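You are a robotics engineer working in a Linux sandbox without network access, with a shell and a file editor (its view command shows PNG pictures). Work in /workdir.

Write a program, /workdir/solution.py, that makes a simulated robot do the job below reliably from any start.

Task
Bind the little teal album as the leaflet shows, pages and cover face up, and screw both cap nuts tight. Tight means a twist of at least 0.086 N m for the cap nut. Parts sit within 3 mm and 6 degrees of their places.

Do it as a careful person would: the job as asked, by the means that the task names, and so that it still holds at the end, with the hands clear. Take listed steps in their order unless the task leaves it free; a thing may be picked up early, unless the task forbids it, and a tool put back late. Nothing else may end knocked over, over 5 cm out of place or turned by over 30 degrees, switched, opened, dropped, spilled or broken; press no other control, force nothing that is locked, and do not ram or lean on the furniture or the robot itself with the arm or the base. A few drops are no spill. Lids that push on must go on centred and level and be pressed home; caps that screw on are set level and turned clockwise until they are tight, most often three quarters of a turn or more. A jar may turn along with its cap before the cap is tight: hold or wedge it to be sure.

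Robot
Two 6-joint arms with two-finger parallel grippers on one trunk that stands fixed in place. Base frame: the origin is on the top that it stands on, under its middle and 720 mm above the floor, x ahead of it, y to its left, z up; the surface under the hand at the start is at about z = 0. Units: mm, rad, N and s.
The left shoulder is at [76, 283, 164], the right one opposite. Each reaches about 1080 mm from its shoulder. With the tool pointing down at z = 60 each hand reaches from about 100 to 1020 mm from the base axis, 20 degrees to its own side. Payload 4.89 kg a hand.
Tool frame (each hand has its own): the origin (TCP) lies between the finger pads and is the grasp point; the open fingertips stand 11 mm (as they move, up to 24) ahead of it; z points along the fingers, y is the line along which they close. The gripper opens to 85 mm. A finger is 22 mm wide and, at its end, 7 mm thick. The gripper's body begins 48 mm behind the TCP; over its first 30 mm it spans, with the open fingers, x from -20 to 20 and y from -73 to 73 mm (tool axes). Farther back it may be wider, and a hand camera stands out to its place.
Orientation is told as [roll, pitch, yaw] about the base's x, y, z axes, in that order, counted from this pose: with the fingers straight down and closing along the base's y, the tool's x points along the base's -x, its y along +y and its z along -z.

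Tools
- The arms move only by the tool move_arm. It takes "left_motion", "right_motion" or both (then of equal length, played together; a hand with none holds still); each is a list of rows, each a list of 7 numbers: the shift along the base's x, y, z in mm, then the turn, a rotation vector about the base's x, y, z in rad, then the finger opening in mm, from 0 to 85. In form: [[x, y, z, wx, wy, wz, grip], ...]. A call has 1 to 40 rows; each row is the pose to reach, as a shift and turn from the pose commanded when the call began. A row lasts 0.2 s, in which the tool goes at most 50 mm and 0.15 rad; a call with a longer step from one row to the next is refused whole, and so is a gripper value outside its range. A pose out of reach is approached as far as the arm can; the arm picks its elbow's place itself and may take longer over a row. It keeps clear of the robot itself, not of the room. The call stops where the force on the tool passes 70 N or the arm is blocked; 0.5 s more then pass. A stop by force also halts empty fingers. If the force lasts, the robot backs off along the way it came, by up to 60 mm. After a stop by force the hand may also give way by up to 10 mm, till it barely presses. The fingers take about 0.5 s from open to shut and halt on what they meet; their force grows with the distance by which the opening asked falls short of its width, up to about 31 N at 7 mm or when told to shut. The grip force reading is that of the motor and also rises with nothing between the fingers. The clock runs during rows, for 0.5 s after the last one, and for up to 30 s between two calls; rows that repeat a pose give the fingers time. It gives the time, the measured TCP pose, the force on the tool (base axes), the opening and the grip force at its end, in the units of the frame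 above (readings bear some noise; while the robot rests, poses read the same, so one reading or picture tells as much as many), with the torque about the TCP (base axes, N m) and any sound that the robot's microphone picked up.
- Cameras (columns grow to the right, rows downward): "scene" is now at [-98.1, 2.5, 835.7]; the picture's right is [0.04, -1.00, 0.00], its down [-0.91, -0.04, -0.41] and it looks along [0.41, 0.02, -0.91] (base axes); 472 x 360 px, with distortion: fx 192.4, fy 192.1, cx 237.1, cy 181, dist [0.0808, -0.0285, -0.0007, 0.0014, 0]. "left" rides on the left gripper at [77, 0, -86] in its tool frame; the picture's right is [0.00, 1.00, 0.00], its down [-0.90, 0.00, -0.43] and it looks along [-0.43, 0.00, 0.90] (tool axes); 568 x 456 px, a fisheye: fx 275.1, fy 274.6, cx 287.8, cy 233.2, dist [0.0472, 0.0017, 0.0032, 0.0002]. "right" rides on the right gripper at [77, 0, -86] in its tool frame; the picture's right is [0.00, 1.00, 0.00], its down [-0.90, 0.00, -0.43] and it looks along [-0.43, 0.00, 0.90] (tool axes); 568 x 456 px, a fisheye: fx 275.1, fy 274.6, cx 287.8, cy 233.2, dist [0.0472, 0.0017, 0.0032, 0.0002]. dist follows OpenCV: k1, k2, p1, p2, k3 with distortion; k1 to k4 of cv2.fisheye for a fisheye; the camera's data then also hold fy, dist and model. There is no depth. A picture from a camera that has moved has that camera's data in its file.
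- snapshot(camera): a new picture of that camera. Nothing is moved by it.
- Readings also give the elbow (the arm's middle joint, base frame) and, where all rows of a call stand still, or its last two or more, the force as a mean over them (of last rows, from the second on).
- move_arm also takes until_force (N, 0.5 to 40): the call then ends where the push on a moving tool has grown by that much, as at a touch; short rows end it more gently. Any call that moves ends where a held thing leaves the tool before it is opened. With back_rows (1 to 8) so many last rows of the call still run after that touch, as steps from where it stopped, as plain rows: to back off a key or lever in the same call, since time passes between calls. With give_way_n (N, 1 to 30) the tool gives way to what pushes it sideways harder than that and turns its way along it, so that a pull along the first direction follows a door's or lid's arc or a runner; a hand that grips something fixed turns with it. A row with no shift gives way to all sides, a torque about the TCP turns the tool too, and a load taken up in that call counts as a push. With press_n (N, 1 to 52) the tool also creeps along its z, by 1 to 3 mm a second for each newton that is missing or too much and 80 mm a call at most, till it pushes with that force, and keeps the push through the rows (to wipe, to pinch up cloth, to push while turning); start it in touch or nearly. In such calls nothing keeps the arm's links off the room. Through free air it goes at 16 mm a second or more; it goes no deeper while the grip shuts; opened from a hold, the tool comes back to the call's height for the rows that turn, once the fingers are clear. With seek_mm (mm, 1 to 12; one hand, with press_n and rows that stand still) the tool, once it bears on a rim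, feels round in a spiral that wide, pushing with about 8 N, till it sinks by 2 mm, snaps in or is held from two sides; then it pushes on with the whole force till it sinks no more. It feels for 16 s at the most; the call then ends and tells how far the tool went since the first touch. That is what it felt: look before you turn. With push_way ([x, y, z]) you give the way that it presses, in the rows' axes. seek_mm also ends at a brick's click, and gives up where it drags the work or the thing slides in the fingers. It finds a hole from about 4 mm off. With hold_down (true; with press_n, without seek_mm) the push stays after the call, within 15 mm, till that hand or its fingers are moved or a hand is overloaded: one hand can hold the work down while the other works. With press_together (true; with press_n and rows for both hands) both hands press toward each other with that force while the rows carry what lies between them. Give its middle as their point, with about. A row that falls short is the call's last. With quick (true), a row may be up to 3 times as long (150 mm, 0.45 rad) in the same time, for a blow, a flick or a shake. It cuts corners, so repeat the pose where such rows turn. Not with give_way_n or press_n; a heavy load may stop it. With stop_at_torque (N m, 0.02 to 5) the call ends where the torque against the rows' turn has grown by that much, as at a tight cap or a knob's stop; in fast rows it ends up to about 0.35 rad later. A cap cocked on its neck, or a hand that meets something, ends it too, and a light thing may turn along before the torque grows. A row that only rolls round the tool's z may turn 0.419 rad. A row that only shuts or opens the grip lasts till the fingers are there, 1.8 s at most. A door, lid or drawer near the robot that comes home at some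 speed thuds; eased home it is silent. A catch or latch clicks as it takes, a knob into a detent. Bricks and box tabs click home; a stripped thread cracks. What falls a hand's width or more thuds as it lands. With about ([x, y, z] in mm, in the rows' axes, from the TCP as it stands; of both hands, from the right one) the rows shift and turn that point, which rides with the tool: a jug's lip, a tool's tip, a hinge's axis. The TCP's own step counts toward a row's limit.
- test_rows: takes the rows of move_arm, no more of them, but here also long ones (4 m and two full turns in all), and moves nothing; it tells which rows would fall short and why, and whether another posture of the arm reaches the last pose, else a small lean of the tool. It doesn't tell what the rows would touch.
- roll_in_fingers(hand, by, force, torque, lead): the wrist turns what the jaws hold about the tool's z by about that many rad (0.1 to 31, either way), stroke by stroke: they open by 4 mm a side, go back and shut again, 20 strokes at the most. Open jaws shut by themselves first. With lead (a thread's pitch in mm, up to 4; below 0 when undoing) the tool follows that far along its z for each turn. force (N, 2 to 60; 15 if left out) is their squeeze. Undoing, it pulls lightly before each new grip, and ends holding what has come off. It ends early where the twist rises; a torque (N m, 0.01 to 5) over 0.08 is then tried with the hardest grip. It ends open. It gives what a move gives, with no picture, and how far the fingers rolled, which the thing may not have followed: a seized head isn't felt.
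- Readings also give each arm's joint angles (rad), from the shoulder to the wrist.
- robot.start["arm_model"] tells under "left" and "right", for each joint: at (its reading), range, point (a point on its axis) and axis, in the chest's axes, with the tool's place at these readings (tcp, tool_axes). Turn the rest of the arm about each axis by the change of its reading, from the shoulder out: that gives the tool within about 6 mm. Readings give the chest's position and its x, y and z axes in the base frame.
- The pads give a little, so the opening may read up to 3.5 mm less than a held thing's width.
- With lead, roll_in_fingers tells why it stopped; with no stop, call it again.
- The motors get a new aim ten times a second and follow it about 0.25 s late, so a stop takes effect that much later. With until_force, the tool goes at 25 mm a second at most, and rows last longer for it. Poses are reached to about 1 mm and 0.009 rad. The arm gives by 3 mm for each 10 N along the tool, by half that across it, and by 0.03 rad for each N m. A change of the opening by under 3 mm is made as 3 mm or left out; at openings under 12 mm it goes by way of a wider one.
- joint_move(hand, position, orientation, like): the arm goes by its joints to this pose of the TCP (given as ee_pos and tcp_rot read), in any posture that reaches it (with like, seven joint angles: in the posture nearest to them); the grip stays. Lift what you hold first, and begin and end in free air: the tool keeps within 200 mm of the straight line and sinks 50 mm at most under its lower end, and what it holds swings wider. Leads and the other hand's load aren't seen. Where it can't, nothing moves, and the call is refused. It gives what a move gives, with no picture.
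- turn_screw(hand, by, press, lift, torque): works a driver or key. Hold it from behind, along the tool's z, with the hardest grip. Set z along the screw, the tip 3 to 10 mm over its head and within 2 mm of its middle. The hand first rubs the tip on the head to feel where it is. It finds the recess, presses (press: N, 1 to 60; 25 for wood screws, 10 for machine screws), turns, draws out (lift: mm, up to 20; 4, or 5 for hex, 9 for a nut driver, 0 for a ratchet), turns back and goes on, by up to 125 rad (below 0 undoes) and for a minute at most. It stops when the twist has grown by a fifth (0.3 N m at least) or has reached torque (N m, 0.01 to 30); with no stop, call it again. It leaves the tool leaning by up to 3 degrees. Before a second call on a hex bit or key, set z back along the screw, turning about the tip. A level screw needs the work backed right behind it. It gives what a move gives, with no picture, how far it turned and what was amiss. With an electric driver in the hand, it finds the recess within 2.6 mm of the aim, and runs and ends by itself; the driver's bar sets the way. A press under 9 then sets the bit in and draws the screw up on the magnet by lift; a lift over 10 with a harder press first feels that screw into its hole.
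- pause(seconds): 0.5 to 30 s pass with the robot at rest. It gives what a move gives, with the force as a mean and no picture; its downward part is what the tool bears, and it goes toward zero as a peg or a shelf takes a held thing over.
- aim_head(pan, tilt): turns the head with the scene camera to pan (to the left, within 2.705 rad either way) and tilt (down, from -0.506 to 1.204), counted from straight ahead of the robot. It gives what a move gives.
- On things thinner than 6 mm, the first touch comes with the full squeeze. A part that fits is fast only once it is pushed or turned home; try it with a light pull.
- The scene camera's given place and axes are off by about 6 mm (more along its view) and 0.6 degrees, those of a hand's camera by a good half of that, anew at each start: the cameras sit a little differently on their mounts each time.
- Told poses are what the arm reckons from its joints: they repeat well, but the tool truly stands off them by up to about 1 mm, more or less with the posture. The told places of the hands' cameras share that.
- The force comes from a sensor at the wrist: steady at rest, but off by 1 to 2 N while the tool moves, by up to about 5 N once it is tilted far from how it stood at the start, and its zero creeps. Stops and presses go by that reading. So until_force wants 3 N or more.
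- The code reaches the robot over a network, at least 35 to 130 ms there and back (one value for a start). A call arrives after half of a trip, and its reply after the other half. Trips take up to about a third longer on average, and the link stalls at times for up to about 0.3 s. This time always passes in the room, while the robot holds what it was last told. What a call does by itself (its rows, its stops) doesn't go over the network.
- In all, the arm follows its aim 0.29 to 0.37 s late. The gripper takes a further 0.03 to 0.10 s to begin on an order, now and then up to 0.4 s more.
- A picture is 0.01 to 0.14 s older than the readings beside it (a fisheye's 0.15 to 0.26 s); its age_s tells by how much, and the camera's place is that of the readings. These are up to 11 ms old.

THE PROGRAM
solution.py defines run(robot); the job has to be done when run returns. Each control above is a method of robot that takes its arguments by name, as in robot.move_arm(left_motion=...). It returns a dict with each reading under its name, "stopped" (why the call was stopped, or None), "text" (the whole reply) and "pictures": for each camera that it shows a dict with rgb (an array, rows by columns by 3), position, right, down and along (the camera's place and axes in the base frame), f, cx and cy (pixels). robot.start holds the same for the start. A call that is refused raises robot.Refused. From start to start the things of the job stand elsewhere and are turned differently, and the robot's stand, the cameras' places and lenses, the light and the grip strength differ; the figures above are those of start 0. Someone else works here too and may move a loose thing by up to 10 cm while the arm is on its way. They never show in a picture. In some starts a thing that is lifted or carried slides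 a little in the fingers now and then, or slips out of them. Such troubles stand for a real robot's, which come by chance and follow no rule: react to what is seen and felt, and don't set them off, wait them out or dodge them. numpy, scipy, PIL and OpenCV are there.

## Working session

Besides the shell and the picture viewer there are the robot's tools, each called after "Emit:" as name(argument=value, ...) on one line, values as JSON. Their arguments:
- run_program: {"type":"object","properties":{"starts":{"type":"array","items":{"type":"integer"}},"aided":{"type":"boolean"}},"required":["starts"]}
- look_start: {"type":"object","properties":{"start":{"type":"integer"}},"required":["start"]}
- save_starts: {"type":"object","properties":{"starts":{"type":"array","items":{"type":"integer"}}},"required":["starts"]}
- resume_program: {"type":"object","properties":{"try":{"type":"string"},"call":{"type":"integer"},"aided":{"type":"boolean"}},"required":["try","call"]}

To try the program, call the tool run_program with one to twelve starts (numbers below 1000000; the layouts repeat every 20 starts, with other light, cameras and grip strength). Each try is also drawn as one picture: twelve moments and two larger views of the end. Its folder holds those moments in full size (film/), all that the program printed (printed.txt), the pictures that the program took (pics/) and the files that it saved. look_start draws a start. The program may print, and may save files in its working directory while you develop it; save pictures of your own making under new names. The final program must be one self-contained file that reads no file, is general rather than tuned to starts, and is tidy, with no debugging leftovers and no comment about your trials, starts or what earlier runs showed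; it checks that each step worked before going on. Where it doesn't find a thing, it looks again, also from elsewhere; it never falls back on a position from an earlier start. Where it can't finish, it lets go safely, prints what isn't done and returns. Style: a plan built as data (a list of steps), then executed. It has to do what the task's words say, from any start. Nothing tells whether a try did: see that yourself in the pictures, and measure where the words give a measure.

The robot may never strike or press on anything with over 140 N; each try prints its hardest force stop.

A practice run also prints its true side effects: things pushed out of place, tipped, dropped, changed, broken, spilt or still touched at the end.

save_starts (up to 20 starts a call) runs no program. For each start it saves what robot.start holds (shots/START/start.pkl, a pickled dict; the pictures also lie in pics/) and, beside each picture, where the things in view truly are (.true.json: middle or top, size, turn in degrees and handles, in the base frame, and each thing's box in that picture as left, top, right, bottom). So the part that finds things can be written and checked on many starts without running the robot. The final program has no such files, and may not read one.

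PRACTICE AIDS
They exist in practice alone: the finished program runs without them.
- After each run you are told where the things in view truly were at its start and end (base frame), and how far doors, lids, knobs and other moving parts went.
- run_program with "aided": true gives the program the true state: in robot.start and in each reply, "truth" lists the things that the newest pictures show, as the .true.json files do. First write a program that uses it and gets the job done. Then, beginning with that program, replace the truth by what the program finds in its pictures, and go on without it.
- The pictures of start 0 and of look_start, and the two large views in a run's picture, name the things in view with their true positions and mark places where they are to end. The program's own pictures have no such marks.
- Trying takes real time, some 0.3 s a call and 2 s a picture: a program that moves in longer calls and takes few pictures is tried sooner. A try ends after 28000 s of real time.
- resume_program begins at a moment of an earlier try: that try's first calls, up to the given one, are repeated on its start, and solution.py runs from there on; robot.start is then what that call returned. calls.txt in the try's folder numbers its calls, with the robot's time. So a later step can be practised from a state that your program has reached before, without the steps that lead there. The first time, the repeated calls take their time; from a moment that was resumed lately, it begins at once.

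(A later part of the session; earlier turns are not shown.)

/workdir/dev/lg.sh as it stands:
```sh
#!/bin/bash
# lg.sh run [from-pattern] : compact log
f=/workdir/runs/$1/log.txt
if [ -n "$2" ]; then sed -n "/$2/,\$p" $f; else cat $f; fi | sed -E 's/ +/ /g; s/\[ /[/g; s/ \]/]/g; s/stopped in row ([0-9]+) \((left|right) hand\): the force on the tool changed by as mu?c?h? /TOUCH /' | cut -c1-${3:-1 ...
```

View /workdir/m.png

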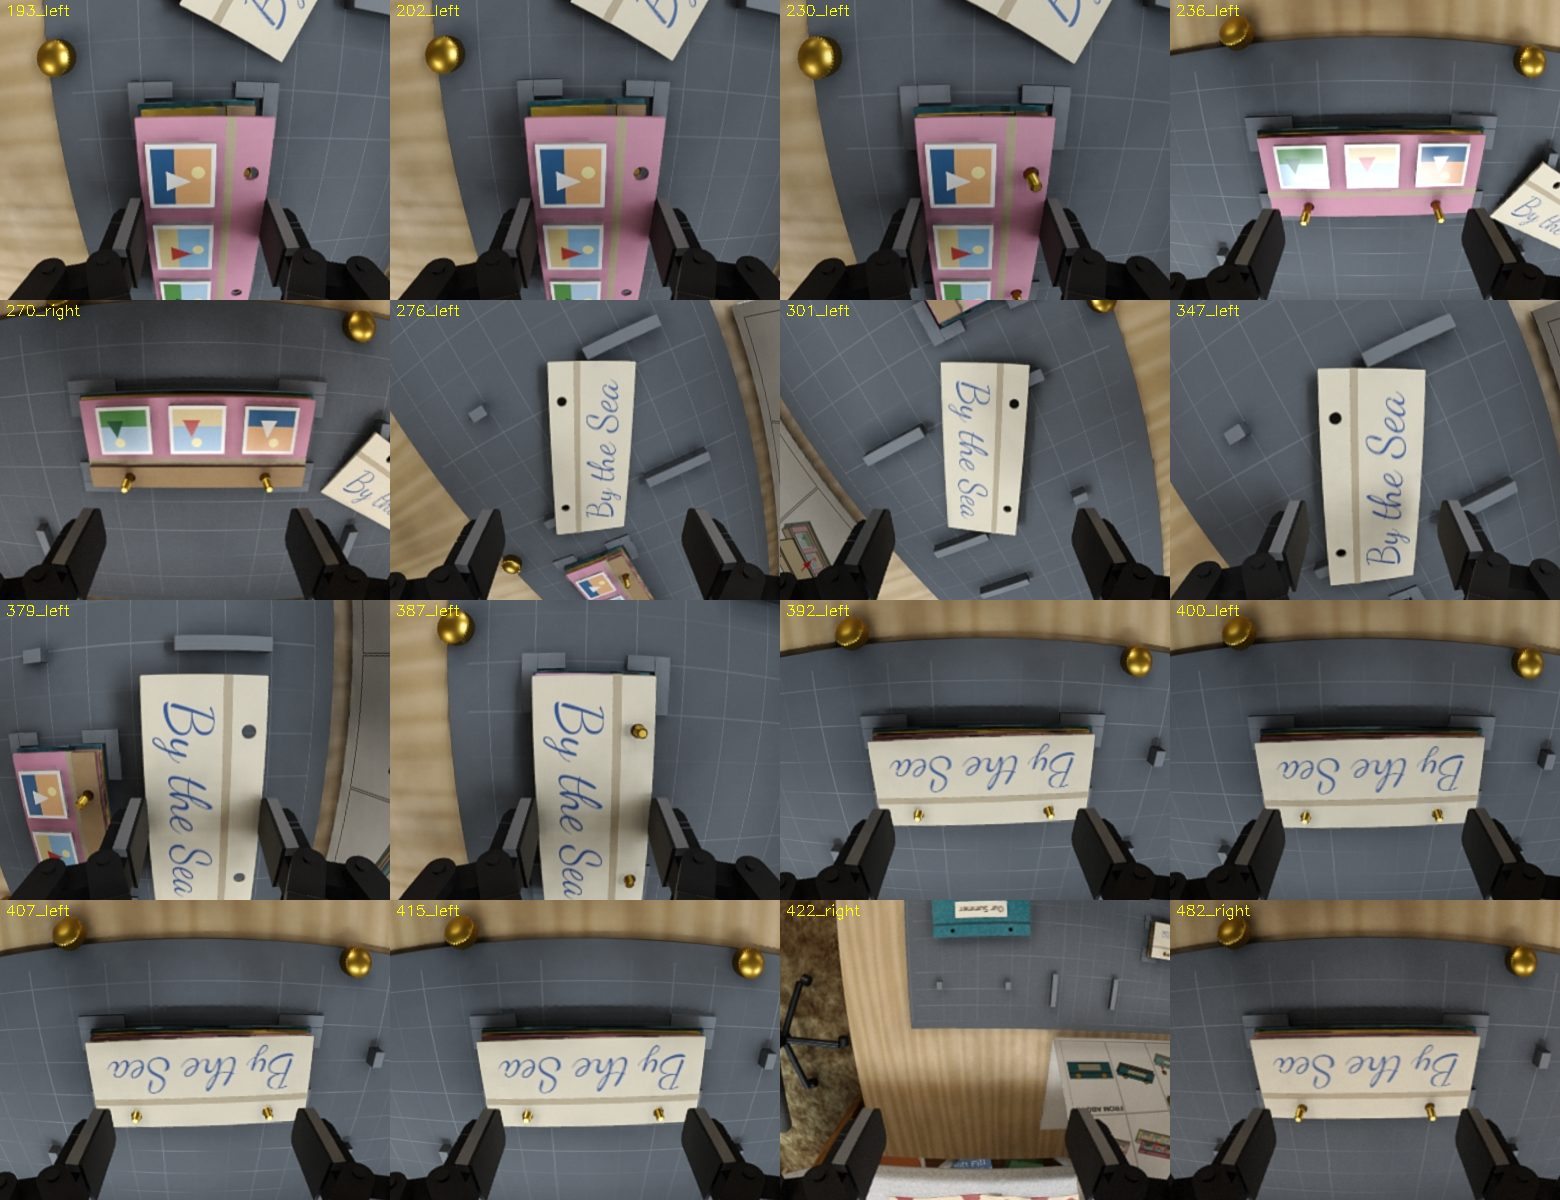

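Emit:
run_program(starts=[23,24,26,27,28,29,31,32,34,36], aided=true)

```text
start 23: the program ran to its end; ended at 1148 s after 753 calls; force stops 0; side effects: none; picture: runs/048_start23/film.png
truly, at the start (base frame, mm): yellow album page middle [351.0, -259.0, 9.0], turned 59.0 degrees; spacer strip middle [300.0, 29.0, 8.0], turned -174.0 degrees; pink album page middle [364.0, 369.0, 11.0], turned 160.0 degrees; spacer strip middle [415.0, -354.0, 15.0], turned -175.0 degrees; cream album page middle [349.0, 100.0, 13.0], turned 145.0 degrees; front cover middle [290.0, -395.0, 18.0], turned -88.0 degrees; cap nut middle [224.0, -14.0, 12.0], turned -30.0 degrees; cap nut middle [455.0, -451.0, 12.0], turned 162.0 degrees; album leaflet middle [570.0, -65.0, 133.0], turned -90.0 degrees; iron heat dial middle [820.0, 45.0, 238.0], turned to 0.0 degrees (shut 0.0, open 270.0); quilt square middle [818.0, -382.0, 160.0], its own corners [[973.0, -210.0, 160.0], [669.0, -228.0, 163.0], [674.0, -534.0, 161.0], [977.0, -518.0, 167.0]], 100% lying open; album project board middle [340.0, -65.0, 8.0], turned -90.0 degrees; iron middle [820.0, 60.0, 235.0], turned -90.0 degrees; back cover middle [300.0, -65.0, 20.0], turned -90.0 degrees; ironing board middle [820.0, -350.0, -281.0], turned -90.0 degrees
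truly, at the end (base frame, mm): yellow album page middle [300.0, -64.0, 11.0], turned -90.0 degrees; pink album page middle [300.0, -63.0, 16.0], turned -91.0 degrees; cream album page middle [300.0, -63.0, 20.0], turned -90.0 degrees; front cover middle [300.0, -64.0, 23.0], turned -90.0 degrees; cap nut middle [224.0, -13.0, 12.0], turned -30.0 degrees; cap nut middle [455.0, -450.0, 12.0], turned 162.0 degrees; album leaflet middle [570.0, -65.0, 133.0], turned -90.0 degrees
truly, parts that move: iron heat dial turns from 0 (shut) to 270 (open) degrees: 0 at the start, 0 to 0 on the way, 0 at the end
Setback: the right hand was stopped: stopped in row 8 (right hand): the held thing left the tool; the commanded pose is now the measured one
Setback: the right hand was stopped: stopped in row 22 (right hand): the held thing left the tool; the commanded pose is now the measured one
Setback: the yellow page sits askew in the fingers
Setback: the spacer strip did not stay on the posts
Setback: the spacer strip had to be pushed clear first
Setback: the spacer strip sits askew in the fingers
Setback: the pink page did not stay on the posts
Setback: the pink page sits askew in the fingers
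Setback: the spacer strip did not stay on the posts
Setback: the cream page did not stay on the posts
Setback: the right hand was stopped: stopped in row 5 (right hand): the held thing left the tool; the commanded pose is now the measured one
Setback: the cream page had to be pushed clear first
Setback: the cream page does not go over the posts
Setback: the front cover did not stay on the posts
The album is bound.

start 24: the program ran to its end; ended at 924 s after 607 calls; force stops 0; side effects: none; picture: runs/048_start24/film.png
truly, at the start (base frame, mm): yellow album page middle [340.0, -224.0, 14.0], turned 118.0 degrees; spacer strip middle [214.0, -25.0, 6.0], turned 73.0 degrees; pink album page middle [356.0, 285.0, 15.0], turned 41.0 degrees; spacer strip middle [285.0, -262.0, 8.0], turned 107.0 degrees; cream album page middle [350.0, 115.0, 13.0], turned 71.0 degrees; front cover middle [290.0, -395.0, 18.0], turned -88.0 degrees; cap nut middle [248.0, -237.0, 12.0], turned -42.0 degrees; cap nut middle [222.0, -163.0, 12.0], turned 87.0 degrees; quilt square middle [818.0, -382.0, 160.0], its own corners [[973.0, -210.0, 160.0], [669.0, -228.0, 163.0], [674.0, -534.0, 161.0], [977.0, -518.0, 167.0]], 100% lying open; iron heat dial middle [820.0, 45.0, 238.0], turned to 0.0 degrees (shut 0.0, open 270.0); album leaflet middle [570.0, -65.0, 133.0], turned -90.0 degrees; iron middle [820.0, 60.0, 235.0], turned -90.0 degrees; ironing board middle [820.0, -350.0, -281.0], turned -90.0 degrees; album project board middle [340.0, -65.0, 8.0], turned -90.0 degrees
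truly, at the end (base frame, mm): yellow album page middle [299.0, -65.0, 11.0], turned -91.0 degrees; pink album page middle [299.0, -66.0, 16.0], turned -90.0 degrees; cream album page middle [300.0, -66.0, 20.0], turned -90.0 degrees; front cover middle [299.0, -65.0, 23.0], turned -90.0 degrees; cap nut middle [248.0, -237.0, 12.0], turned -42.0 degrees; cap nut middle [222.0, -163.0, 12.0], turned 87.0 degrees; album leaflet middle [570.0, -65.0, 133.0], turned -90.0 degrees
truly, parts that move: iron heat dial turns from 0 (shut) to 270 (open) degrees: 0 at the start, 0 to 0 on the way, 0 at the end
Setback: the yellow page did not stay on the posts
Setback: the spacer strip did not stay on the posts
Setback: the spacer strip had to be pushed clear first
Setback: the pink page did not stay on the posts
Setback: the pink page sits askew in the fingers
Setback: the spacer strip did not stay on the posts
Setback: the spacer strip had to be pushed clear first
Setback: the spacer strip sits askew in the fingers
Setback: the cream page did not stay on the posts
Setback: the cream page sits askew in the fingers
Setback: the front cover did not stay on the posts
The album is bound.

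start 26: the program ran to its end; ended at 759 s after 422 calls; force stops 0; side effects: none; picture: runs/048_start26/film.png
truly, at the start (base frame, mm): yellow album page middle [395.0, -235.0, 19.0], turned -92.0 degrees; spacer strip middle [404.0, 357.0, 13.0], turned -97.0 degrees; pink album page middle [464.0, 214.0, 11.0], turned -178.0 degrees; spacer strip middle [270.0, -235.0, 8.0], turned 163.0 degrees; cream album page middle [375.0, 98.0, 17.0], turned 101.0 degrees; front cover middle [290.0, -395.0, 18.0], turned -88.0 degrees; cap nut middle [291.0, 115.0, 12.0], turned 30.0 degrees; cap nut middle [395.0, -371.0, 12.0], turned -81.0 degrees; album leaflet middle [570.0, -65.0, 133.0], turned -90.0 degrees; iron heat dial middle [820.0, 45.0, 238.0], turned to 0.0 degrees (shut 0.0, open 270.0); iron middle [820.0, 60.0, 235.0], turned -90.0 degrees; album project board middle [340.0, -65.0, 8.0], turned -90.0 degrees; back cover middle [300.0, -65.0, 20.0], turned -90.0 degrees; quilt square middle [818.0, -382.0, 160.0], its own corners [[973.0, -210.0, 160.0], [669.0, -228.0, 163.0], [674.0, -534.0, 161.0], [977.0, -518.0, 167.0]], 100% lying open; ironing board middle [820.0, -350.0, -281.0], turned -90.0 degrees
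truly, at the end (base frame, mm): yellow album page middle [298.0, -66.0, 9.0], turned -90.0 degrees; spacer strip middle [402.0, 356.0, 12.0], turned -98.0 degrees; pink album page middle [464.0, 212.0, 11.0], turned -177.0 degrees; spacer strip middle [270.0, -238.0, 8.0], turned 163.0 degrees; cream album page middle [374.0, 95.0, 17.0], turned 102.0 degrees; front cover middle [290.0, -398.0, 18.0], turned -88.0 degrees; cap nut middle [290.0, 112.0, 12.0], turned 30.0 degrees; cap nut middle [395.0, -374.0, 12.0], turned -81.0 degrees; album leaflet middle [570.0, -65.0, 133.0], turned -90.0 degrees
truly, parts that move: iron heat dial turns from 0 (shut) to 270 (open) degrees: 0 at the start, 0 to 0 on the way, 0 at the end
Setback: the yellow page did not stay on the posts
Setback: the yellow page had to be pushed clear first
Setback: the yellow page sits askew in the fingers
Setback: the yellow page is not clearly seen
Setback: the fingers did not take hold of the yellow page
Setback: the fingers did not take hold of the yellow page
Setback: the right hand was stopped: stopped in row 8 (right hand): the held thing left the tool; the commanded pose is now the measured one
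Setback: the yellow page had to be pushed clear first
Setback: the yellow page had to be pushed clear first
Setback: the yellow page had to be pushed clear first
Setback: the yellow page did not stay on the posts
Setback: the yellow page did not stay on the posts
Setback: the yellow page did not stay on the posts
Setback: the yellow page did not stay on the posts
Setback: the yellow page did not stay on the posts
Setback: the yellow page did not stay on the posts
Stopped: the yellow page did not stay on the posts. Not done: thread the yellow page onto the posts; thread the spacer strip onto the posts; thread the pink page onto the posts; thread the spacer strip onto the posts; thread the cream page onto the posts; thread the front cover onto the posts

start 27: the program ran to its end; ended at 781 s after 521 calls; force stops 0; side effects: none; picture: runs/048_start27/film.png
truly, at the start (base frame, mm): yellow album page middle [372.0, -252.0, 18.0], turned 48.0 degrees; spacer strip middle [218.0, 126.0, 7.0], turned 26.0 degrees; pink album page middle [451.0, 314.0, 12.0], turned 2.0 degrees; spacer strip middle [430.0, -382.0, 8.0], turned 107.0 degrees; cream album page middle [384.0, 134.0, 13.0], turned 175.0 degrees; front cover middle [290.0, -395.0, 18.0], turned -88.0 degrees; cap nut middle [224.0, 46.0, 12.0], turned 38.0 degrees; cap nut middle [211.0, -224.0, 6.0], turned -56.0 degrees; album leaflet middle [570.0, -65.0, 133.0], turned -90.0 degrees; iron heat dial middle [820.0, 45.0, 238.0], turned to 0.0 degrees (shut 0.0, open 270.0); iron middle [820.0, 60.0, 235.0], turned -90.0 degrees; album project board middle [340.0, -65.0, 8.0], turned -90.0 degrees; back cover middle [300.0, -65.0, 20.0], turned -90.0 degrees; quilt square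 middle [818.0, -382.0, 160.0], its own corners [[973.0, -210.0, 160.0], [669.0, -228.0, 163.0], [674.0, -534.0, 161.0], [977.0, -518.0, 167.0]], 100% lying open; ironing board middle [820.0, -350.0, -281.0], turned -90.0 degrees
truly, at the end (base frame, mm): yellow album page middle [300.0, -66.0, 11.0], turned -89.0 degrees; pink album page middle [301.0, -65.0, 16.0], turned -90.0 degrees; cream album page middle [300.0, -65.0, 20.0], turned -90.0 degrees; front cover middle [299.0, -65.0, 23.0], turned -90.0 degrees; cap nut middle [224.0, 46.0, 12.0], turned 38.0 degrees; cap nut middle [211.0, -224.0, 6.0], turned -56.0 degrees; album leaflet middle [570.0, -65.0, 133.0], turned -90.0 degrees
truly, parts that move: iron heat dial turns from 0 (shut) to 270 (open) degrees: 0 at the start, 0 to 0 on the way, 0 at the end
Setback: the yellow page did not stay on the posts
Setback: the spacer strip did not stay on the posts
Setback: the spacer strip had to be pushed clear first
Setback: the pink page did not stay on the posts
Setback: the spacer strip did not stay on the posts
Setback: the cream page did not stay on the posts
Setback: the front cover did not stay on the posts
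The album is bound.

start 28: the program ran to its end; ended at 1730 s after 1119 calls; force stops 0; side effects: none; picture: runs/048_start28/film.png
truly, at the start (base frame, mm): yellow album page middle [350.0, -283.0, 16.0], turned 132.0 degrees; spacer strip middle [314.0, 141.0, 8.0], turned 95.0 degrees; pink album page middle [446.0, 335.0, 13.0], turned -31.0 degrees; spacer strip middle [318.0, -472.0, 18.0], turned 82.0 degrees; cream album page middle [395.0, 105.0, 17.0], turned -91.0 degrees; front cover middle [290.0, -395.0, 18.0], turned -88.0 degrees; cap nut middle [469.0, -310.0, 9.0], turned 80.0 degrees; cap nut middle [419.0, -378.0, 12.0], turned 61.0 degrees; quilt square middle [818.0, -382.0, 160.0], its own corners [[973.0, -210.0, 160.0], [669.0, -228.0, 163.0], [674.0, -534.0, 161.0], [977.0, -518.0, 167.0]], 100% lying open; ironing board middle [820.0, -350.0, -281.0], turned -90.0 degrees; iron heat dial middle [820.0, 45.0, 238.0], turned to 0.0 degrees (shut 0.0, open 270.0); album leaflet middle [570.0, -65.0, 133.0], turned -90.0 degrees; iron middle [820.0, 60.0, 235.0], turned -90.0 degrees
truly, at the end (base frame, mm): yellow album page middle [300.0, -64.0, 12.0], turned -90.0 degrees; pink album page middle [300.0, -65.0, 17.0], turned -91.0 degrees; spacer strip middle [466.0, -29.0, 61.0], turned -2.0 degrees; cream album page middle [451.0, 17.0, 18.0], turned 88.0 degrees; front cover middle [290.0, -394.0, 18.0], turned -88.0 degrees; cap nut middle [469.0, -310.0, 9.0], turned 79.0 degrees; cap nut middle [419.0, -377.0, 12.0], turned 61.0 degrees; album leaflet middle [570.0, -65.0, 133.0], turned -90.0 degrees
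truly, parts that move: iron heat dial turns from 0 (shut) to 270 (open) degrees: 0 at the start, 0 to 0 on the way, 0 at the end
Setback: the right hand was stopped: stopped in row 17 (right hand): the held thing left the tool; the commanded pose is now the measured one
Setback: the yellow page had to be pushed clear first
Setback: the right hand was stopped: stopped in row 7 (right hand): the held thing left the tool; the commanded pose is now the measured one
Setback: the right hand was stopped: stopped in row 10 (right hand): the held thing left the tool; the commanded pose is now the measured one
Setback: the pink page did not stay on the posts
Setback: the pink page sits askew in the fingers
Setback: the right hand was stopped: stopped in row 5 (right hand): the held thing left the tool; the commanded pose is now the measured one
Setback: the pink page had to be pushed clear first
Setback: the pink page had to be pushed clear first
Setback: the pink page had to be pushed clear first
Setback: the spacer strip has moved
Setback: the spacer strip did not stay on the posts
Setback: the spacer strip had to be pushed clear first
Setback: the spacer strip sits askew in the fingers
Setback: the cream page did not stay on the posts
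Setback: the fingers did not take hold of the cream page
Setback: the left hand was stopped: fell short
Setback: the cream page is no longer where it was
Setback: the fingers met something above the cream page
Setback: the cream page does not go over the posts
Setback: there is no room to grasp the cream page
Setback: the cream page is no longer where it was
Setback: the cream page had to be pushed clear first
Setback: the fingers did not take hold of the cream page
Setback: the cream page had to be pushed clear first
Setback: no cream page is to be seen
Setback: no cream page is to be seen
Setback: no cream page is to be seen
Setback: no cream page is to be seen
Setback: no cream page is to be seen
Stopped: no cream page is to be seen. Not done: thread the cream page onto the posts; thread the front cover onto the posts

start 29: the program ran to its end; ended at 1729 s after 1190 calls; force stops 0; side effects: none; picture: runs/048_start29/film.png
truly, at the start (base frame, mm): yellow album page middle [386.0, -163.0, 15.0], turned -9.0 degrees; spacer strip middle [439.0, 363.0, 12.0], turned -66.0 degrees; pink album page middle [229.0, 201.0, 9.0], turned 107.0 degrees; spacer strip middle [266.0, -99.0, 8.0], turned 146.0 degrees; cream album page middle [395.0, 205.0, 17.0], turned -91.0 degrees; front cover middle [290.0, -295.0, 18.0], turned -88.0 degrees; cap nut middle [238.0, -114.0, 12.0], turned -167.0 degrees; cap nut middle [230.0, 25.0, 12.0], turned -139.0 degrees; iron heat dial middle [820.0, 145.0, 238.0], turned to 0.0 degrees (shut 0.0, open 270.0); album leaflet middle [570.0, 35.0, 133.0], turned -90.0 degrees; iron middle [820.0, 160.0, 235.0], turned -90.0 degrees; quilt square middle [818.0, -282.0, 160.0], its own corners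 [[973.0, -110.0, 160.0], [669.0, -128.0, 163.0], [674.0, -434.0, 161.0], [977.0, -418.0, 167.0]], 100% lying open; ironing board middle [820.0, -250.0, -281.0], turned -90.0 degrees; album project board middle [340.0, 35.0, 8.0], turned -90.0 degrees; back cover middle [300.0, 35.0, 20.0], turned -90.0 degrees
truly, at the end (base frame, mm): yellow album page middle [301.0, 35.0, 11.0], turned -90.0 degrees; pink album page middle [301.0, 34.0, 16.0], turned -90.0 degrees; cream album page middle [301.0, 34.0, 20.0], turned -89.0 degrees; front cover middle [301.0, 33.0, 23.0], turned -90.0 degrees; cap nut middle [238.0, -115.0, 12.0], turned -167.0 degrees; cap nut middle [230.0, 24.0, 12.0], turned -139.0 degrees
truly, parts that move: iron heat dial turns from 0 (shut) to 270 (open) degrees: 0 at the start, 0 to 0 on the way, 0 at the end
Setback: the yellow page did not stay on the posts
Setback: the yellow page had to be pushed clear first
Setback: the spacer strip did not stay on the posts
Setback: the spacer strip had to be pushed clear first
Setback: the spacer strip does not go over the posts
Setback: the spacer strip does not go over the posts
Setback: the spacer strip does not go over the posts
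Setback: the spacer strip does not go over the posts
Setback: the spacer strip does not go over the posts
Setback: the spacer strip does not go over the posts
Setback: the left hand was stopped: stopped in row 5 (left hand): the held thing left the tool; the commanded pose is now the measured one
Setback: the left hand was stopped: stopped in row 7 (left hand): the held thing left the tool; the commanded pose is now the measured one
Setback: the pink page did not stay on the posts
Setback: the pink page sits askew in the fingers
Setback: the spacer strip did not stay on the posts
Setback: the cream page did not stay on the posts
Setback: the left hand was stopped: stopped in row 6 (left hand): the held thing left the tool; the commanded pose is now the measured one
Setback: the front cover did not stay on the posts
Setback: the front cover sits askew in the fingers
The album is bound.

start 31: the program ran to its end; ended at 984 s after 606 calls; force stops 0; side effects: none; picture: runs/048_start31/film.png
truly, at the start (base frame, mm): yellow album page middle [380.0, -203.0, 16.0], turned -11.0 degrees; spacer strip middle [243.0, 99.0, 8.0], turned -15.0 degrees; pink album page middle [331.0, 245.0, 14.0], turned -164.0 degrees; spacer strip middle [426.0, -344.0, 13.0], turned 96.0 degrees; cream album page middle [397.0, 56.0, 17.0], turned -116.0 degrees; front cover middle [290.0, -395.0, 18.0], turned -88.0 degrees; cap nut middle [275.0, -289.0, 12.0], turned -147.0 degrees; cap nut middle [445.0, -422.0, 12.0], turned -53.0 degrees; quilt square middle [818.0, -382.0, 160.0], its own corners [[973.0, -210.0, 160.0], [669.0, -228.0, 163.0], [674.0, -534.0, 161.0], [977.0, -518.0, 167.0]], 100% lying open; ironing board middle [820.0, -350.0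, -281.0], turned -90.0 degrees; iron heat dial middle [820.0, 45.0, 238.0], turned to 0.0 degrees (shut 0.0, open 270.0); album leaflet middle [570.0, -65.0, 133.0], turned -90.0 degrees; iron middle [820.0, 60.0, 235.0], turned -90.0 degrees; album project board middle [340.0, -65.0, 8.0], turned -90.0 degrees; back cover middle [300.0, -65.0, 20.0], turned -90.0 degrees
truly, at the end (base frame, mm): yellow album page middle [301.0, -64.0, 11.0], turned -90.0 degrees; pink album page middle [301.0, -64.0, 16.0], turned -91.0 degrees; cream album page middle [300.0, -65.0, 20.0], turned -90.0 degrees; front cover middle [300.0, -65.0, 23.0], turned -90.0 degrees; cap nut middle [275.0, -289.0, 12.0], turned -147.0 degrees; cap nut middle [445.0, -422.0, 12.0], turned -53.0 degrees; album leaflet middle [570.0, -65.0, 133.0], turned -90.0 degrees
truly, parts that move: iron heat dial turns from 0 (shut) to 270 (open) degrees: 0 at the start, 0 to 0 on the way, 0 at the end
Setback: the yellow page had to be pushed clear first
Setback: the yellow page did not stay on the posts
Setback: the spacer strip did not stay on the posts
Setback: the pink page had to be pushed clear first
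Setback: the pink page did not stay on the posts
Setback: the pink page had to be pushed clear first
Setback: the spacer strip did not stay on the posts
Setback: the spacer strip had to be pushed clear first
Setback: the cream page did not stay on the posts
Setback: the cream page had to be pushed clear first
Setback: the front cover did not stay on the posts
The album is bound.

start 32: the program ran to its end; ended at 452 s after 302 calls; force stops 0; side effects: none; picture: runs/048_start32/film.png
truly, at the start (base frame, mm): yellow album page middle [417.0, -188.0, 19.0], turned -97.0 degrees; spacer strip middle [219.0, 133.0, 7.0], turned -82.0 degrees; pink album page middle [436.0, 240.0, 14.0], turned -134.0 degrees; spacer strip middle [371.0, -482.0, 8.0], turned 7.0 degrees; cream album page middle [391.0, 46.0, 16.0], turned -90.0 degrees; front cover middle [290.0, -395.0, 18.0], turned -88.0 degrees; cap nut middle [325.0, 80.0, 12.0], turned 2.0 degrees; cap nut middle [247.0, -40.0, 12.0], turned 107.0 degrees; album leaflet middle [570.0, -65.0, 133.0], turned -90.0 degrees; album project board middle [340.0, -65.0, 8.0], turned -90.0 degrees; iron heat dial middle [820.0, 45.0, 238.0], turned to 0.0 degrees (shut 0.0, open 270.0); iron middle [820.0, 60.0, 235.0], turned -90.0 degrees; back cover middle [300.0, -65.0, 20.0], turned -90.0 degrees; quilt square middle [818.0, -382.0, 160.0], its own corners [[973.0, -210.0, 160.0], [669.0, -228.0, 163.0], [674.0, -534.0, 161.0], [977.0, -518.0, 167.0]], 100% lying open; ironing board middle [820.0, -350.0, -281.0], turned -90.0 degrees
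truly, at the end (base frame, mm): yellow album page middle [300.0, -65.0, 9.0], turned -90.0 degrees; spacer strip middle [219.0, 133.0, 7.0], turned -82.0 degrees; pink album page middle [437.0, 240.0, 14.0], turned -134.0 degrees; spacer strip middle [372.0, -482.0, 8.0], turned 7.0 degrees; cream album page middle [392.0, 46.0, 16.0], turned -90.0 degrees; front cover middle [290.0, -395.0, 18.0], turned -88.0 degrees; cap nut middle [325.0, 80.0, 12.0], turned 2.0 degrees; cap nut middle [242.0, -12.0, 12.0], turned 103.0 degrees; back cover middle [376.0, -112.0, 20.0], turned -93.0 degrees; album leaflet middle [570.0, -65.0, 133.0], turned -90.0 degrees
truly, parts that move: iron heat dial turns from 0 (shut) to 270 (open) degrees: 0 at the start, 0 to 0 on the way, 0 at the end
Setback: the yellow page did not stay on the posts
Setback: the yellow page sits askew in the fingers
Setback: the yellow page is no longer where it was
Setback: the fingers did not take hold of the yellow page
Setback: the fingers did not take hold of the yellow page
Setback: the yellow page did not stay on the posts
Setback: the yellow page did not stay on the posts
Setback: the yellow page did not stay on the posts
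Setback: the yellow page did not stay on the posts
Setback: the yellow page did not stay on the posts
Setback: the yellow page did not stay on the posts
Setback: the yellow page did not stay on the posts
Setback: the yellow page did not stay on the posts
Setback: the yellow page did not stay on the posts
Setback: the yellow page did not stay on the posts
Setback: the yellow page did not stay on the posts
Stopped: the yellow page did not stay on the posts. Not done: thread the yellow page onto the posts; thread the spacer strip onto the posts; thread the pink page onto the posts; thread the spacer strip onto the posts; thread the cream page onto the posts; thread the front cover onto the posts

start 34: the program ran to its end; ended at 1902 s after 1085 calls; force stops 0; side effects: none; picture: runs/048_start34/film.png
truly, at the start (base frame, mm): yellow album page middle [386.0, -287.0, 19.0], turned -93.0 degrees; spacer strip middle [394.0, 194.0, 18.0], turned 127.0 degrees; pink album page middle [393.0, 373.0, 9.0], turned 23.0 degrees; spacer strip middle [240.0, -237.0, 8.0], turned 2.0 degrees; cream album page middle [395.0, -6.0, 13.0], turned 67.0 degrees; front cover middle [290.0, -395.0, 18.0], turned -88.0 degrees; cap nut middle [222.0, -78.0, 12.0], turned 135.0 degrees; cap nut middle [466.0, -460.0, 9.0], turned -56.0 degrees; iron heat dial middle [820.0, 45.0, 238.0], turned to 0.0 degrees (shut 0.0, open 270.0); iron middle [820.0, 60.0, 235.0], turned -90.0 degrees; album leaflet middle [570.0, -65.0, 133.0], turned -90.0 degrees; quilt square middle [818.0, -382.0, 160.0], its own corners [[973.0, -210.0, 160.0], [669.0, -228.0, 163.0], [674.0, -534.0, 161.0], [977.0, -518.0, 167.0]], 100% lying open; ironing board middle [820.0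, -350.0, -281.0], turned -90.0 degrees; album project board middle [340.0, -65.0, 8.0], turned -90.0 degrees
truly, at the end (base frame, mm): yellow album page middle [301.0, -66.0, 12.0], turned -90.0 degrees; pink album page middle [300.0, -65.0, 17.0], turned -90.0 degrees; spacer strip middle [314.0, -61.0, 23.0], turned 90.0 degrees; cream album page middle [395.0, -6.0, 13.0], turned 67.0 degrees; front cover middle [290.0, -395.0, 18.0], turned -88.0 degrees; cap nut middle [222.0, -78.0, 12.0], turned 135.0 degrees; cap nut middle [466.0, -460.0, 9.0], turned -56.0 degrees; album leaflet middle [570.0, -65.0, 133.0], turned -90.0 degrees
truly, parts that move: iron heat dial turns from 0 (shut) to 270 (open) degrees: 0 at the start, 0 to 0 on the way, 0 at the end
Setback: the yellow page did not stay on the posts
Setback: the spacer strip did not stay on the posts
Setback: the spacer strip had to be pushed clear first
Setback: the pink page did not stay on the posts
Setback: the pink page sits askew in the fingers
Setback: the spacer strip did not stay on the posts
Setback: the spacer strip did not stay on the posts
Setback: the spacer strip did not stay on the posts
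Setback: no spacer strip is to be seen
Setback: no spacer strip is to be seen
Setback: no spacer strip is to be seen
Setback: no spacer strip is to be seen
Setback: no spacer strip is to be seen
Setback: the spacer strip did not stay on the posts
Setback: the spacer strip did not stay on the posts
Setback: the spacer strip did not stay on the posts
Setback: the spacer strip did not stay on the posts
Setback: the spacer strip is no longer where it was
Setback: the spacer strip is no longer where it was
Setback: no spacer strip is to be seen
Setback: no spacer strip is to be seen
Stopped: no spacer strip is to be seen. Not done: thread the spacer strip onto the posts; thread the cream page onto the posts; thread the front cover onto the posts

start 36: the program ran to its end; ended at 855 s after 566 calls; force stops 0; side effects: none; picture: runs/048_start36/film.png
truly, at the start (base frame, mm): yellow album page middle [347.0, -206.0, 16.0], turned 91.0 degrees; spacer strip middle [284.0, 141.0, 8.0], turned -76.0 degrees; pink album page middle [385.0, 389.0, 14.0], turned 128.0 degrees; spacer strip middle [411.0, -418.0, 7.0], turned 8.0 degrees; cream album page middle [345.0, 155.0, 17.0], turned -91.0 degrees; front cover middle [240.0, -345.0, 18.0], turned -88.0 degrees; cap nut middle [310.0, -303.0, 12.0], turned 173.0 degrees; cap nut middle [302.0, -345.0, 12.0], turned 111.0 degrees; iron heat dial middle [770.0, 95.0, 238.0], turned to 0.0 degrees (shut 0.0, open 270.0); iron middle [770.0, 110.0, 235.0], turned -90.0 degrees; quilt square middle [768.0, -332.0, 160.0], its own corners [[923.0, -160.0, 160.0], [619.0, -178.0, 163.0], [624.0, -484.0, 161.0], [927.0, -468.0, 167.0]], 100% lying open; ironing board middle [770.0, -300.0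, -281.0], turned -90.0 degrees; album leaflet middle [529.0, 57.0, 133.0], turned -90.0 degrees; album project board middle [290.0, -15.0, 8.0], turned -90.0 degrees
truly, at the end (base frame, mm): yellow album page middle [250.0, -17.0, 11.0], turned -89.0 degrees; pink album page middle [250.0, -18.0, 16.0], turned -90.0 degrees; cream album page middle [250.0, -18.0, 20.0], turned -90.0 degrees; front cover middle [249.0, -18.0, 23.0], turned -90.0 degrees; cap nut middle [310.0, -305.0, 12.0], turned 173.0 degrees; cap nut middle [302.0, -347.0, 12.0], turned 111.0 degrees; quilt square middle [768.0, -332.0, 160.0], its own corners [[923.0, -160.0, 160.0], [619.0, -178.0, 163.0], [624.0, -484.0, 161.0], [927.0, -468.0, 167.0]], 100% lying open; album leaflet middle [529.0, 57.0, 133.0], turned -90.0 degrees
truly, parts that move: iron heat dial turns from 0 (shut) to 270 (open) degrees: 0 at the start, 0 to 0 on the way, 0 at the end
Setback: the yellow page did not stay on the posts
Setback: the spacer strip did not stay on the posts
Setback: the pink page did not stay on the posts
Setback: the pink page sits askew in the fingers
Setback: the spacer strip did not stay on the posts
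Setback: the spacer strip had to be pushed clear first
Setback: the spacer strip sits askew in the fingers
Setback: the cream page did not stay on the posts
Setback: the front cover did not stay on the posts
The album is bound.
```

```bash
cd /workdir; for r in runs/048_*; do echo "== $r"; grep -h "MISS\|on posts?\|TRUE" $r/log.txt | sed -E 's/ +/ /g; s/\[ /[/g' | awk '/MISS/{m=$3} /on posts/{for(i=1;i<=NF;i++) if($i=="rise") {s=$(i-1); r=$(i+1)" "$(i+2)}} /TRUE/{sub(/^\[[0-9]+\] TRUE /,""); sub(/seat.*\] /,""); print m, s, r, $0; m="-"}' | sed -E 's/\.0\b//g; s/ page| strip| cover//' | uniq | cut -c1-110 | head -16; done
```

```text
== runs/048_start23
half 0.02 [-3.8 -3.4] yellow [([293, -92, 24], -72, 28)] reject
- 0.89 [0.12 -0. yellow [([300, -65, 12], -90, 0)] ACCEPT
beside 0.08 [-2.36 -2.61] spacer [([307, -70, 15], -90, 17)] reject
- 0.89 [0.4 0.21] spacer [([320, -65, 13], -90, 0)] ACCEPT
beside 0.01 [1. -2.61] pink [([286, -63, 17], -90, 0)] reject
- 0.89 [0.6 0.37] pink [([301, -64, 17], -91, 0)] ACCEPT
ontop 0.14 [-1.38 -3.31] spacer [([320, -58, 35], -90, 0), ([320, -65, 13], -90, 0)] reject
- 0.79 [0.4 -0. spacer [([320, -64, 18], -90, 0), ([320, -65, 13], -90, 0)] ACCEPT
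beside 0.33 [-3.8 -2.38] cream [([287, -69, 20], -90, 0)] reject
- 0.97 [15.33 13.97] cream [([300, -66, 28], -92, 18)] reject
- 0.93 [0.59 0.12] cream [([300, -63, 20], -90, 0)] ACCEPT
beside 0 [0.12 -0.63] front [([287, -62, 23], -90, 0)] reject
- 0.88 [0.43 0.27] front [([300, -64, 23], -90, 0)] ACCEPT
== runs/048_start24
half 0.19 [6.87 17.56] yellow [([296, -67, 21], -82, 21)] reject
- 0.89 [0.21 -0.11] yellow [([300, -64, 12], -90, 0)] ACCEPT
beside 0.05 [-1.66 -2.84] spacer [([309, -64, 15], -90, 15)] reject
- 0.8 [0.02 -0.12] spacer [([320, -65, 13], -90, 0)] ACCEPT
beside 0.02 [-3.36 -1.61] pink [([286, -63, 17], -90, 0)] reject
- 0.91 [0.5 -0.13] pink [([300, -66, 17], -91, 0)] ACCEPT
beside 0.22 [-1.56 -1.87] spacer [([309, -67, 20], 89, 14), ([320, -65, 13], -90, 0)] reject
- 0.9 [0.36 0.21] spacer [([320, -66, 18], 90, 0), ([319, -65, 13], -90, 0)] ACCEPT
beside 0.11 [1.67 -2.8 cream [([285, -63, 20], -90, 0)] reject
- 0.92 [0.41 0.17] cream [([300, -66, 20], -90, 0)] ACCEPT
beside 0 [-1. 0.31] front [([286, -67, 23], -90, 0)] reject
- 0.82 [0.23 0.2 front [([299, -65, 23], -90, 0)] ACCEPT
== runs/048_start26
ontop 0.14 [4.16 2.25] yellow [([299, -58, 25], -90, 30)] reject
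- 0.07 [-5.98 -2.83] yellow [([294, -61, 11], -92, 0)] reject
- 0.98 [-2.12 -2.14] yellow [([301, -66, 9], -90, 0)] ACCEPT
- 0.93 [-3.06 -2.74] yellow [([298, -66, 9], -90, 0)] reject
- 0.96 [-2.44 -2.76] yellow [([298, -66, 9], -90, 0)] reject
- 0.97 [-2.42 -2.77] yellow [([298, -66, 9], -90, 0)] reject
- 0.95 [-2.45 -2.58] yellow [([298, -66, 9], -90, 0)] reject
- 0.97 [-2.4 -2.91] yellow [([298, -66, 9], -90, 0)] reject
- 0.97 [-2.65 -3.03] yellow [([298, -66, 9], -90, 0)] reject
== runs/048_start27
onehole 0.1 [0.52 -1.9 yellow [([295, -61, 12], -98, 0)] reject
- 0.89 [0.53 0.44] yellow [([301, -66, 12], -90, 0)] ACCEPT
beside 0.05 [-2.03 -1.84] spacer [([306, -63, 15], -89, 19)] reject
- 0.74 [0.07 -0.29] spacer [([319, -65, 13], -90, 0)] ACCEPT
beside 0.07 [-1.39 -1.6 pink [([286, -66, 17], -90, 0)] reject
- 0.89 [0.71 0.27] pink [([300, -64, 17], -90, 0)] ACCEPT
onehole 0.23 [0.23 -3.91] spacer [([313, -65, 20], -99, 7), ([319, -65, 13], -90, 0)] reject
- 0.84 [0.88 1.01] spacer [([319, -65, 18], -90, 0), ([319, -65, 13], -90, 0)] ACCEPT
ontop 0.27 [0.85 1.44] cream [([298, -72, 27], -89, 19)] reject
- 0.94 [0.74 0.4 cream [([300, -65, 20], -90, 0)] ACCEPT
half 0.81 [11.07 11.25] front [([297, -67, 29], -86, 13)] reject
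- 0.83 [0.51 0.76] front [([299, -65, 23], -90, 0)] ACCEPT
== runs/048_start28
half 0 [-0.57 -1.42] yellow [] reject
- 0 [-2.88 -2.21] yellow [] reject
- 0.88 [0.15 -0.25] yellow [([300, -66, 12], -90, 0)] ACCEPT
beside 0.69 [0.63 0.64] spacer [([320, -66, 13], 90, 0)] ACCEPT
onehole 0.29 [-0.13 -1.21] pink [([294, -62, 17], -99, 0)] reject
- 0.01 [-2.91 -3.83] pink [] reject
- 0.89 [0.26 0.2 pink [([300, -65, 17], -91, 0)] ACCEPT
beside 0.19 [-0.97 -2.18] spacer [([308, -63, 20], -91, 16), ([320, -66, 13], 90, 0)] reject
- 0.83 [0.18 0.22] spacer [([320, -63, 18], -90, 0), ([320, -64, 13], 91, 0)] ACCEPT
onehole 0.26 [0.2 -1.61] cream [([294, -60, 20], -98, 0)] reject
== runs/048_start29
half 0.88 [22.18 22.3 yellow [([298, 37, 24], -94, 28)] reject
- 0.86 [17.9 17.7] yellow [([302, 33, 22], -90, 22)] ACCEPT
- 0.89 [0.07 0.21] yellow [([300, 34, 12], -90, 0)] ACCEPT
beside 0.02 [-2.22 -2.31] spacer [([305, 36, 15], -90, 22)] reject
- 0.02 [-1.83 -2.74] spacer [([363, 35, 8], 90, 0)] reject
- 0.73 [0.04 0.64] spacer [([320, 34, 13], -90, 0), ([363, 35, 8], 90, 0)] ACCEPT
half 0.83 [17.38 20.75] pink [([300, 31, 28], -84, 25)] reject
- 0.91 [0.34 0.03] pink [([301, 34, 17], -90, 0)] ACCEPT
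onehole 0.24 [1.38 -0.6 spacer [([315, 35, 19], 82, 7), ([320, 34, 13], -90, 0)] reject
- 0.82 [0.58 0.12] spacer [([321, 34, 18], 90, 0), ([321, 34, 13], -90, 0)] ACCEPT
onehole 0.25 [-0.01 -2.24] cream [([294, 37, 20], -99, 0)] reject
- 0.06 [-1.69 0.1 cream [([302, 34, 29], -100, 18)] reject
- 0.94 [0.75 0.73] cream [([301, 33, 20], -90, 0)] ACCEPT
ontop 0.47 [13.43 12.69] front [([302, 27, 30], -90, 15)] reject
- 0.8 [0.37 0.08] front [([301, 33, 23], -90, 0)] ACCEPT
== runs/048_start31
beside 0 [3.33 -1.65] yellow [([288, -62, 12], -90, 0)] reject
- 0.87 [0.51 0.35] yellow [([300, -65, 12], -90, 0)] ACCEPT
onehole 0.27 [-1.38 -1.01] spacer [([314, -65, 14], -81, 7)] reject
- 0.76 [0.32 -0.16] spacer [([320, -65, 13], -90, 0)] ACCEPT
half 0.7 [18.59 16.74] pink [([298, -63, 26], -92, 24)] reject
- 0.92 [0.88 0.4 pink [([301, -65, 17], -90, 0)] ACCEPT
ontop 0.14 [-1.33 -2.16] spacer [([309, -72, 20], -90, 164), ([320, -65, 13], -90, 0)] reject
- 0.86 [0.84 0.6 spacer [([321, -65, 18], -90, 180), ([321, -65, 13], -90, 0)] ACCEPT
beside 0.57 [-0.57 -0.91] cream [([289, -65, 20], -90, 0)] ACCEPT
- 0.13 [-1.01 -1.37] cream [([286, -66, 20], -89, 0)] reject
- 0.93 [0.78 0.4 cream [([301, -65, 20], -90, 0)] ACCEPT
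beside 0 [-1.19 2.81] front [([287, -69, 23], -90, 0)] reject
- 0.8 [0.46 0.35] front [([300, -65, 23], -90, 0)] ACCEPT
== runs/048_start32
ontop 0.11 [-0.23 -0.91] yellow [([301, -59, 26], -90, 31)] reject
- 0.97 [-2.78 -2.52] yellow [([300, -65, 9], -90, 0)] reject
- 0.97 [-2.04 -2.3 yellow [([300, -65, 9], -90, 0)] reject
- 0.98 [-2.16 -2.73] yellow [([300, -65, 9], -90, 0)] reject
- 0.97 [-2.1 -2.55] yellow [([300, -65, 9], -90, 0)] reject
- 0.99 [-2.11 -2.53] yellow [([300, -65, 9], -90, 0)] reject
- 0.97 [-2.05 -2.39] yellow [([300, -65, 9], -90, 0)] reject
- 0.97 [-2.33 -2.82] yellow [([300, -65, 9], -90, 0)] reject
- 0.97 [-2.15 -2.4 yellow [([300, -65, 9], -90, 0)] ACCEPT
- 0.98 [-2.48 -2.33] yellow [([300, -65, 9], -90, 0)] reject
- 0.98 [-2.1 -2.37] yellow [([300, -65, 9], -90, 0)] reject
- 0.97 [-2.24 -2.78] yellow [([300, -65, 9], -90, 0)] reject
- 0.98 [-2.18 -2.84] yellow [([300, -65, 9], -90, 0)] reject
== runs/048_start34
beside 0.04 [-0.33 1.68] yellow [([288, -67, 12], -90, 0)] reject
- 0.86 [0.56 -0.23] yellow [([301, -65, 12], -90, 0)] ACCEPT
beside 0.02 [-2.18 -1.69] spacer [([307, -63, 15], 90, 19)] reject
- 0.82 [0.64 0.81] spacer [([320, -66, 13], 90, 0)] ACCEPT
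onehole 0.21 [0.6 -0.86] pink [([294, -62, 17], -99, 0)] reject
- 0.9 [0.25 0.77] pink [([300, -65, 17], -90, 0)] ACCEPT
ontop 0.02 [-1.23 -2.48] spacer [([314, -61, 23], 90, 90), ([320, -66, 13], 90, 0)] reject
- 0.04 [0.23 1.07] spacer [([314, -61, 23], 90, 90), ([320, -66, 13], 90, 0)] reject
- 0.05 [0.51 1.47] spacer [([314, -61, 23], 90, 90), ([320, -66, 13], 90, 0)] reject
- 0.05 [0.95 1.74] spacer [([314, -61, 23], 90, 90), ([320, -66, 13], 90, 0)] reject
- 0.04 [0.83 2.13] spacer [([314, -61, 23], 90, 90), ([320, -66, 13], 90, 0)] reject
- 0.06 [0.75 2. spacer [([314, -61, 23], 90, 90), ([320, -66, 13], 90, 0)] reject
- 0.04 [0.97 1.84] spacer [([314, -61, 23], 90, 90), ([320, -66, 13], 90, 0)] reject
== runs/048_start36
onehole 0.14 [-0.9 0.59] yellow [([245, -18, 12], -81, 0)] reject
- 0.89 [0.1 0.34] yellow [([251, -15, 12], -89, 0)] ACCEPT
beside 0.03 [-1.12 -1.08] spacer [([260, -17, 14], 91, 14)] reject
- 0.8 [14.39 14.9 spacer [([270, -16, 27], 90, 0)] ACCEPT
- 0.86 [0.37 0.72] spacer [([271, -15, 13], 90, 0)] ACCEPT
beside 0.03 [-1.79 -2.4 pink [([237, -19, 17], -90, 0)] reject
- 0.9 [0.13 0.83] pink [([250, -15, 17], -90, 0)] ACCEPT
beside 0.16 [-2.84 -1.28] spacer [([258, -14, 20], -90, 17), ([271, -15, 13], 90, 0)] reject
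- 0.76 [0.35 0.49] spacer [([270, -17, 18], 90, 0), ([271, -17, 13], 90, 0)] ACCEPT
onehole 0.26 [-2.94 1.34] cream [([244, -22, 20], -81, 0)] reject
- 0.92 [0.89 1.17] cream [([250, -17, 20], -90, 0)] ACCEPT
onehole 0.09 [-0.54 2.5 front [([244, -21, 23], -81, 0)] reject
- 0.81 [0.51 0.37] front [([249, -18, 23], -90, 0)] ACCEPT
```

```bash
cd /workdir && dev/lg.sh 048_start32 MISS 165 | grep -v "line up\|board watch\|<cp" | head -48
```

```text
[19] MISS ontop yellow page [-5.89 1.42 0.] hd 0.00 lean [0. 0.]
[21] in hand [-24.89 0.17 -16.26] hd -179.83 lean [-0. 0.2] 0.91 was [-24.88 0.16 -16.09] hd -179.82 lean [-0.1 0.1] opening 55.6
[22] in hand [-24.92 0.17 -16.2] hd -179.82 lean [0. 0.3] 0.91 was [-24.89 0.17 -16.26] hd -179.83 lean [-0. 0.2] opening 55.6
[22] feel TOUCH [301.57 -33.51 52.6] hd -90.50 lean [0.2 -0.] [-0.6, 0.1, 1.0]
[24] on posts? [299.64 -64.35 10.13] hd -90.03 lean [0.5 -2.] 0.11 rise [-0.23 -0.91]
[24] TRUE yellow page [([301.0, -59.0, 26.0], -90.0, 31)] seat [299.55 -64.35 11.4] reject
[25] gone cap nut [246.99 -38.83 18.8] hd 0.00 lean [-0. -0.] 0.0
[25] found yellow page [301.32 -57.94 26.87] hd -90.35 lean [-0.1 -31.4] 0.76
[25] found cap nut [240.69 -9.74 18.8] hd -0.00 lean [-0. -0.] 0.79
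[25] MISHAP the yellow page did not stay on the posts
[27] inspect yellow page [301.15 -58.33 27.43] hd -90.46 lean [-0.5 -31.5] 0.73 
[27] grasp [301.66 -59.09 31.37] hd -90.46 lean [8.9 -0.1] open 64.0 grounded True cost 3.14
[28] last look [301.05 -58.33 26.49] hd -90.42 lean [0.1 -31.7] 0.72
[28] feel None [301.77 -59.51 34.1] hd -90.50 lean [9.7 -0.1] [0.2, 0.0, 0.5]
[28] feel None [302.27 -58.71 26.3] hd -90.50 lean [9.7 -0.1] [0.4, 0.5, 0.5]
[28] gripped opening 56.8 force 22.4 [-4.6, -2.9, 3.5] short -4.06
[29] in hand [0.01 -0.46 -1.14] hd -179.60 lean [-31.8 8.2] 0.73 was [0.33 0. -0.95] hd -179.88 lean [-31.6 8.2] opening 56.8
[29] MISHAP the yellow page sits askew in the fingers
[30] lay down yellow page [384.67 -103.91 8.8] hd -90.06 lean [0. 0.] on edge False
[30] feel None [385.27 -104.01 48.9] hd -95.32 lean [10.1 31.] [0.1, 0.1, -0.8]
[30] feel TOUCH [385.47 -104.01 41.6] hd -95.32 lean [10.1 30.9] [0.0, 0.1, 0.4]
[31] gone yellow page [384.67 -103.91 8.8] hd -90.06 lean [0. 0.] 0.0
[31] MISHAP the yellow page is no longer where it was
[35] shifted spacer strip [219.47 134.13 9.08] hd -81.51 lean [-0.3 -16.4] to [218.56 133.28 11.01] hd -81.48 lean [-1.3 -15.] 0.95
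[35] shifted cream page [392.11 46.87 17.77] hd -89.92 lean [7.7 -0.2] to [390.01 45.79 20.28] hd -89.52 lean [8.3 -0.2] 0.99
[35] found yellow page [369.87 -103.17 26.34] hd -90.88 lean [-0.2 -31.] 0.83
[36] inspect yellow page [370.31 -103.33 26.93] hd -91.13 lean [-0.6 -31.3] 0.74 
[36] grasp [360.8 -74.85 43.5] hd -95.93 lean [-10.2 -30.8] open 60.5 grounded True cost 2.44
[37] last look [369.76 -103.02 25.38] hd -90.80 lean [0.1 -30.9] 0.91
[37] feel None [358.97 -73.71 45.9] hd -95.60 lean [-9.5 -29.9] [0.1, 0.3, 1.5]
[37] feel TOUCH [360.07 -74.51 43.] hd -95.60 lean [-9.4 -29.8] [-1.0, 0.3, 2.5]
[37] gripped opening 51.2 force 0.1 [-0.1, 0.5, 1.4] short 0.94
[37] MISHAP the fingers did not take hold of the yellow page
[39] shifted yellow page [370.03 -103.05 25.17] hd -90.69 lean [0.3 -30.] to [373.62 -103.38 26.71] hd -92.54 lean [-1.3 -30.5] 0.73
[39] inspect yellow page [373.61 -103.33 26.86] hd -92.51 lean [-1.2 -30.6] 0.74 
[39] grasp [364.63 -83.69 43.54] hd -97.20 lean [-10.8 -29.9] open 64.0 grounded True cost 1.92
[40] last look [372.69 -103.85 25.19] hd -92.09 lean [-0.5 -30.7] 0.91
[40] feel None [363.37 -83.21 46.2] hd -96.81 lean [-10.5 -26.4] [-0.2, 1.0, 1.5]
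[40] feel TOUCH [366.37 -84.21 40.8] hd -96.81 lean [-10.5 -26.4] [-0.4, 0.6, 1.5]
[40] gripped opening 51.6 force 8.7 [-0.6, 0.1, 3.2] short -1.77
[40] MISHAP the fingers did not take hold of the yellow page
[42] inspect yellow page [371.88 -104.48 25.57] hd -92.82 lean [-1.2 -28.4] 0.77 
[42] grasp [363.13 -90.56 42.98] hd 79.95 lean [-16.7 -27.] open 60.5 grounded True cost 2.38
[43] last look [371.41 -104.08 24.32] hd -93.06 lean [-1.9 -28.8] 0.89
[43] feel None [361.27 -89.31 45.8] hd 80.13 lean [-17. -25.8] [-0.3, 0.2, 1.7]
[43] feel TOUCH [364.07 -90.91 40.7] hd 80.08 lean [-17. -25.7] [-0.5, 1.0, 2.0]
[43] gripped opening 55.6 force 19.1 [-0.6, 0.1, 1.6] short -1.63
[44] in hand [7.8 0.11 -21.4] hd 0.00 lean [0.4 14.6] 0.85 was [7.8 0. -21.35] hd 0.13 lean [0.1 15.1] opening 55.6
```

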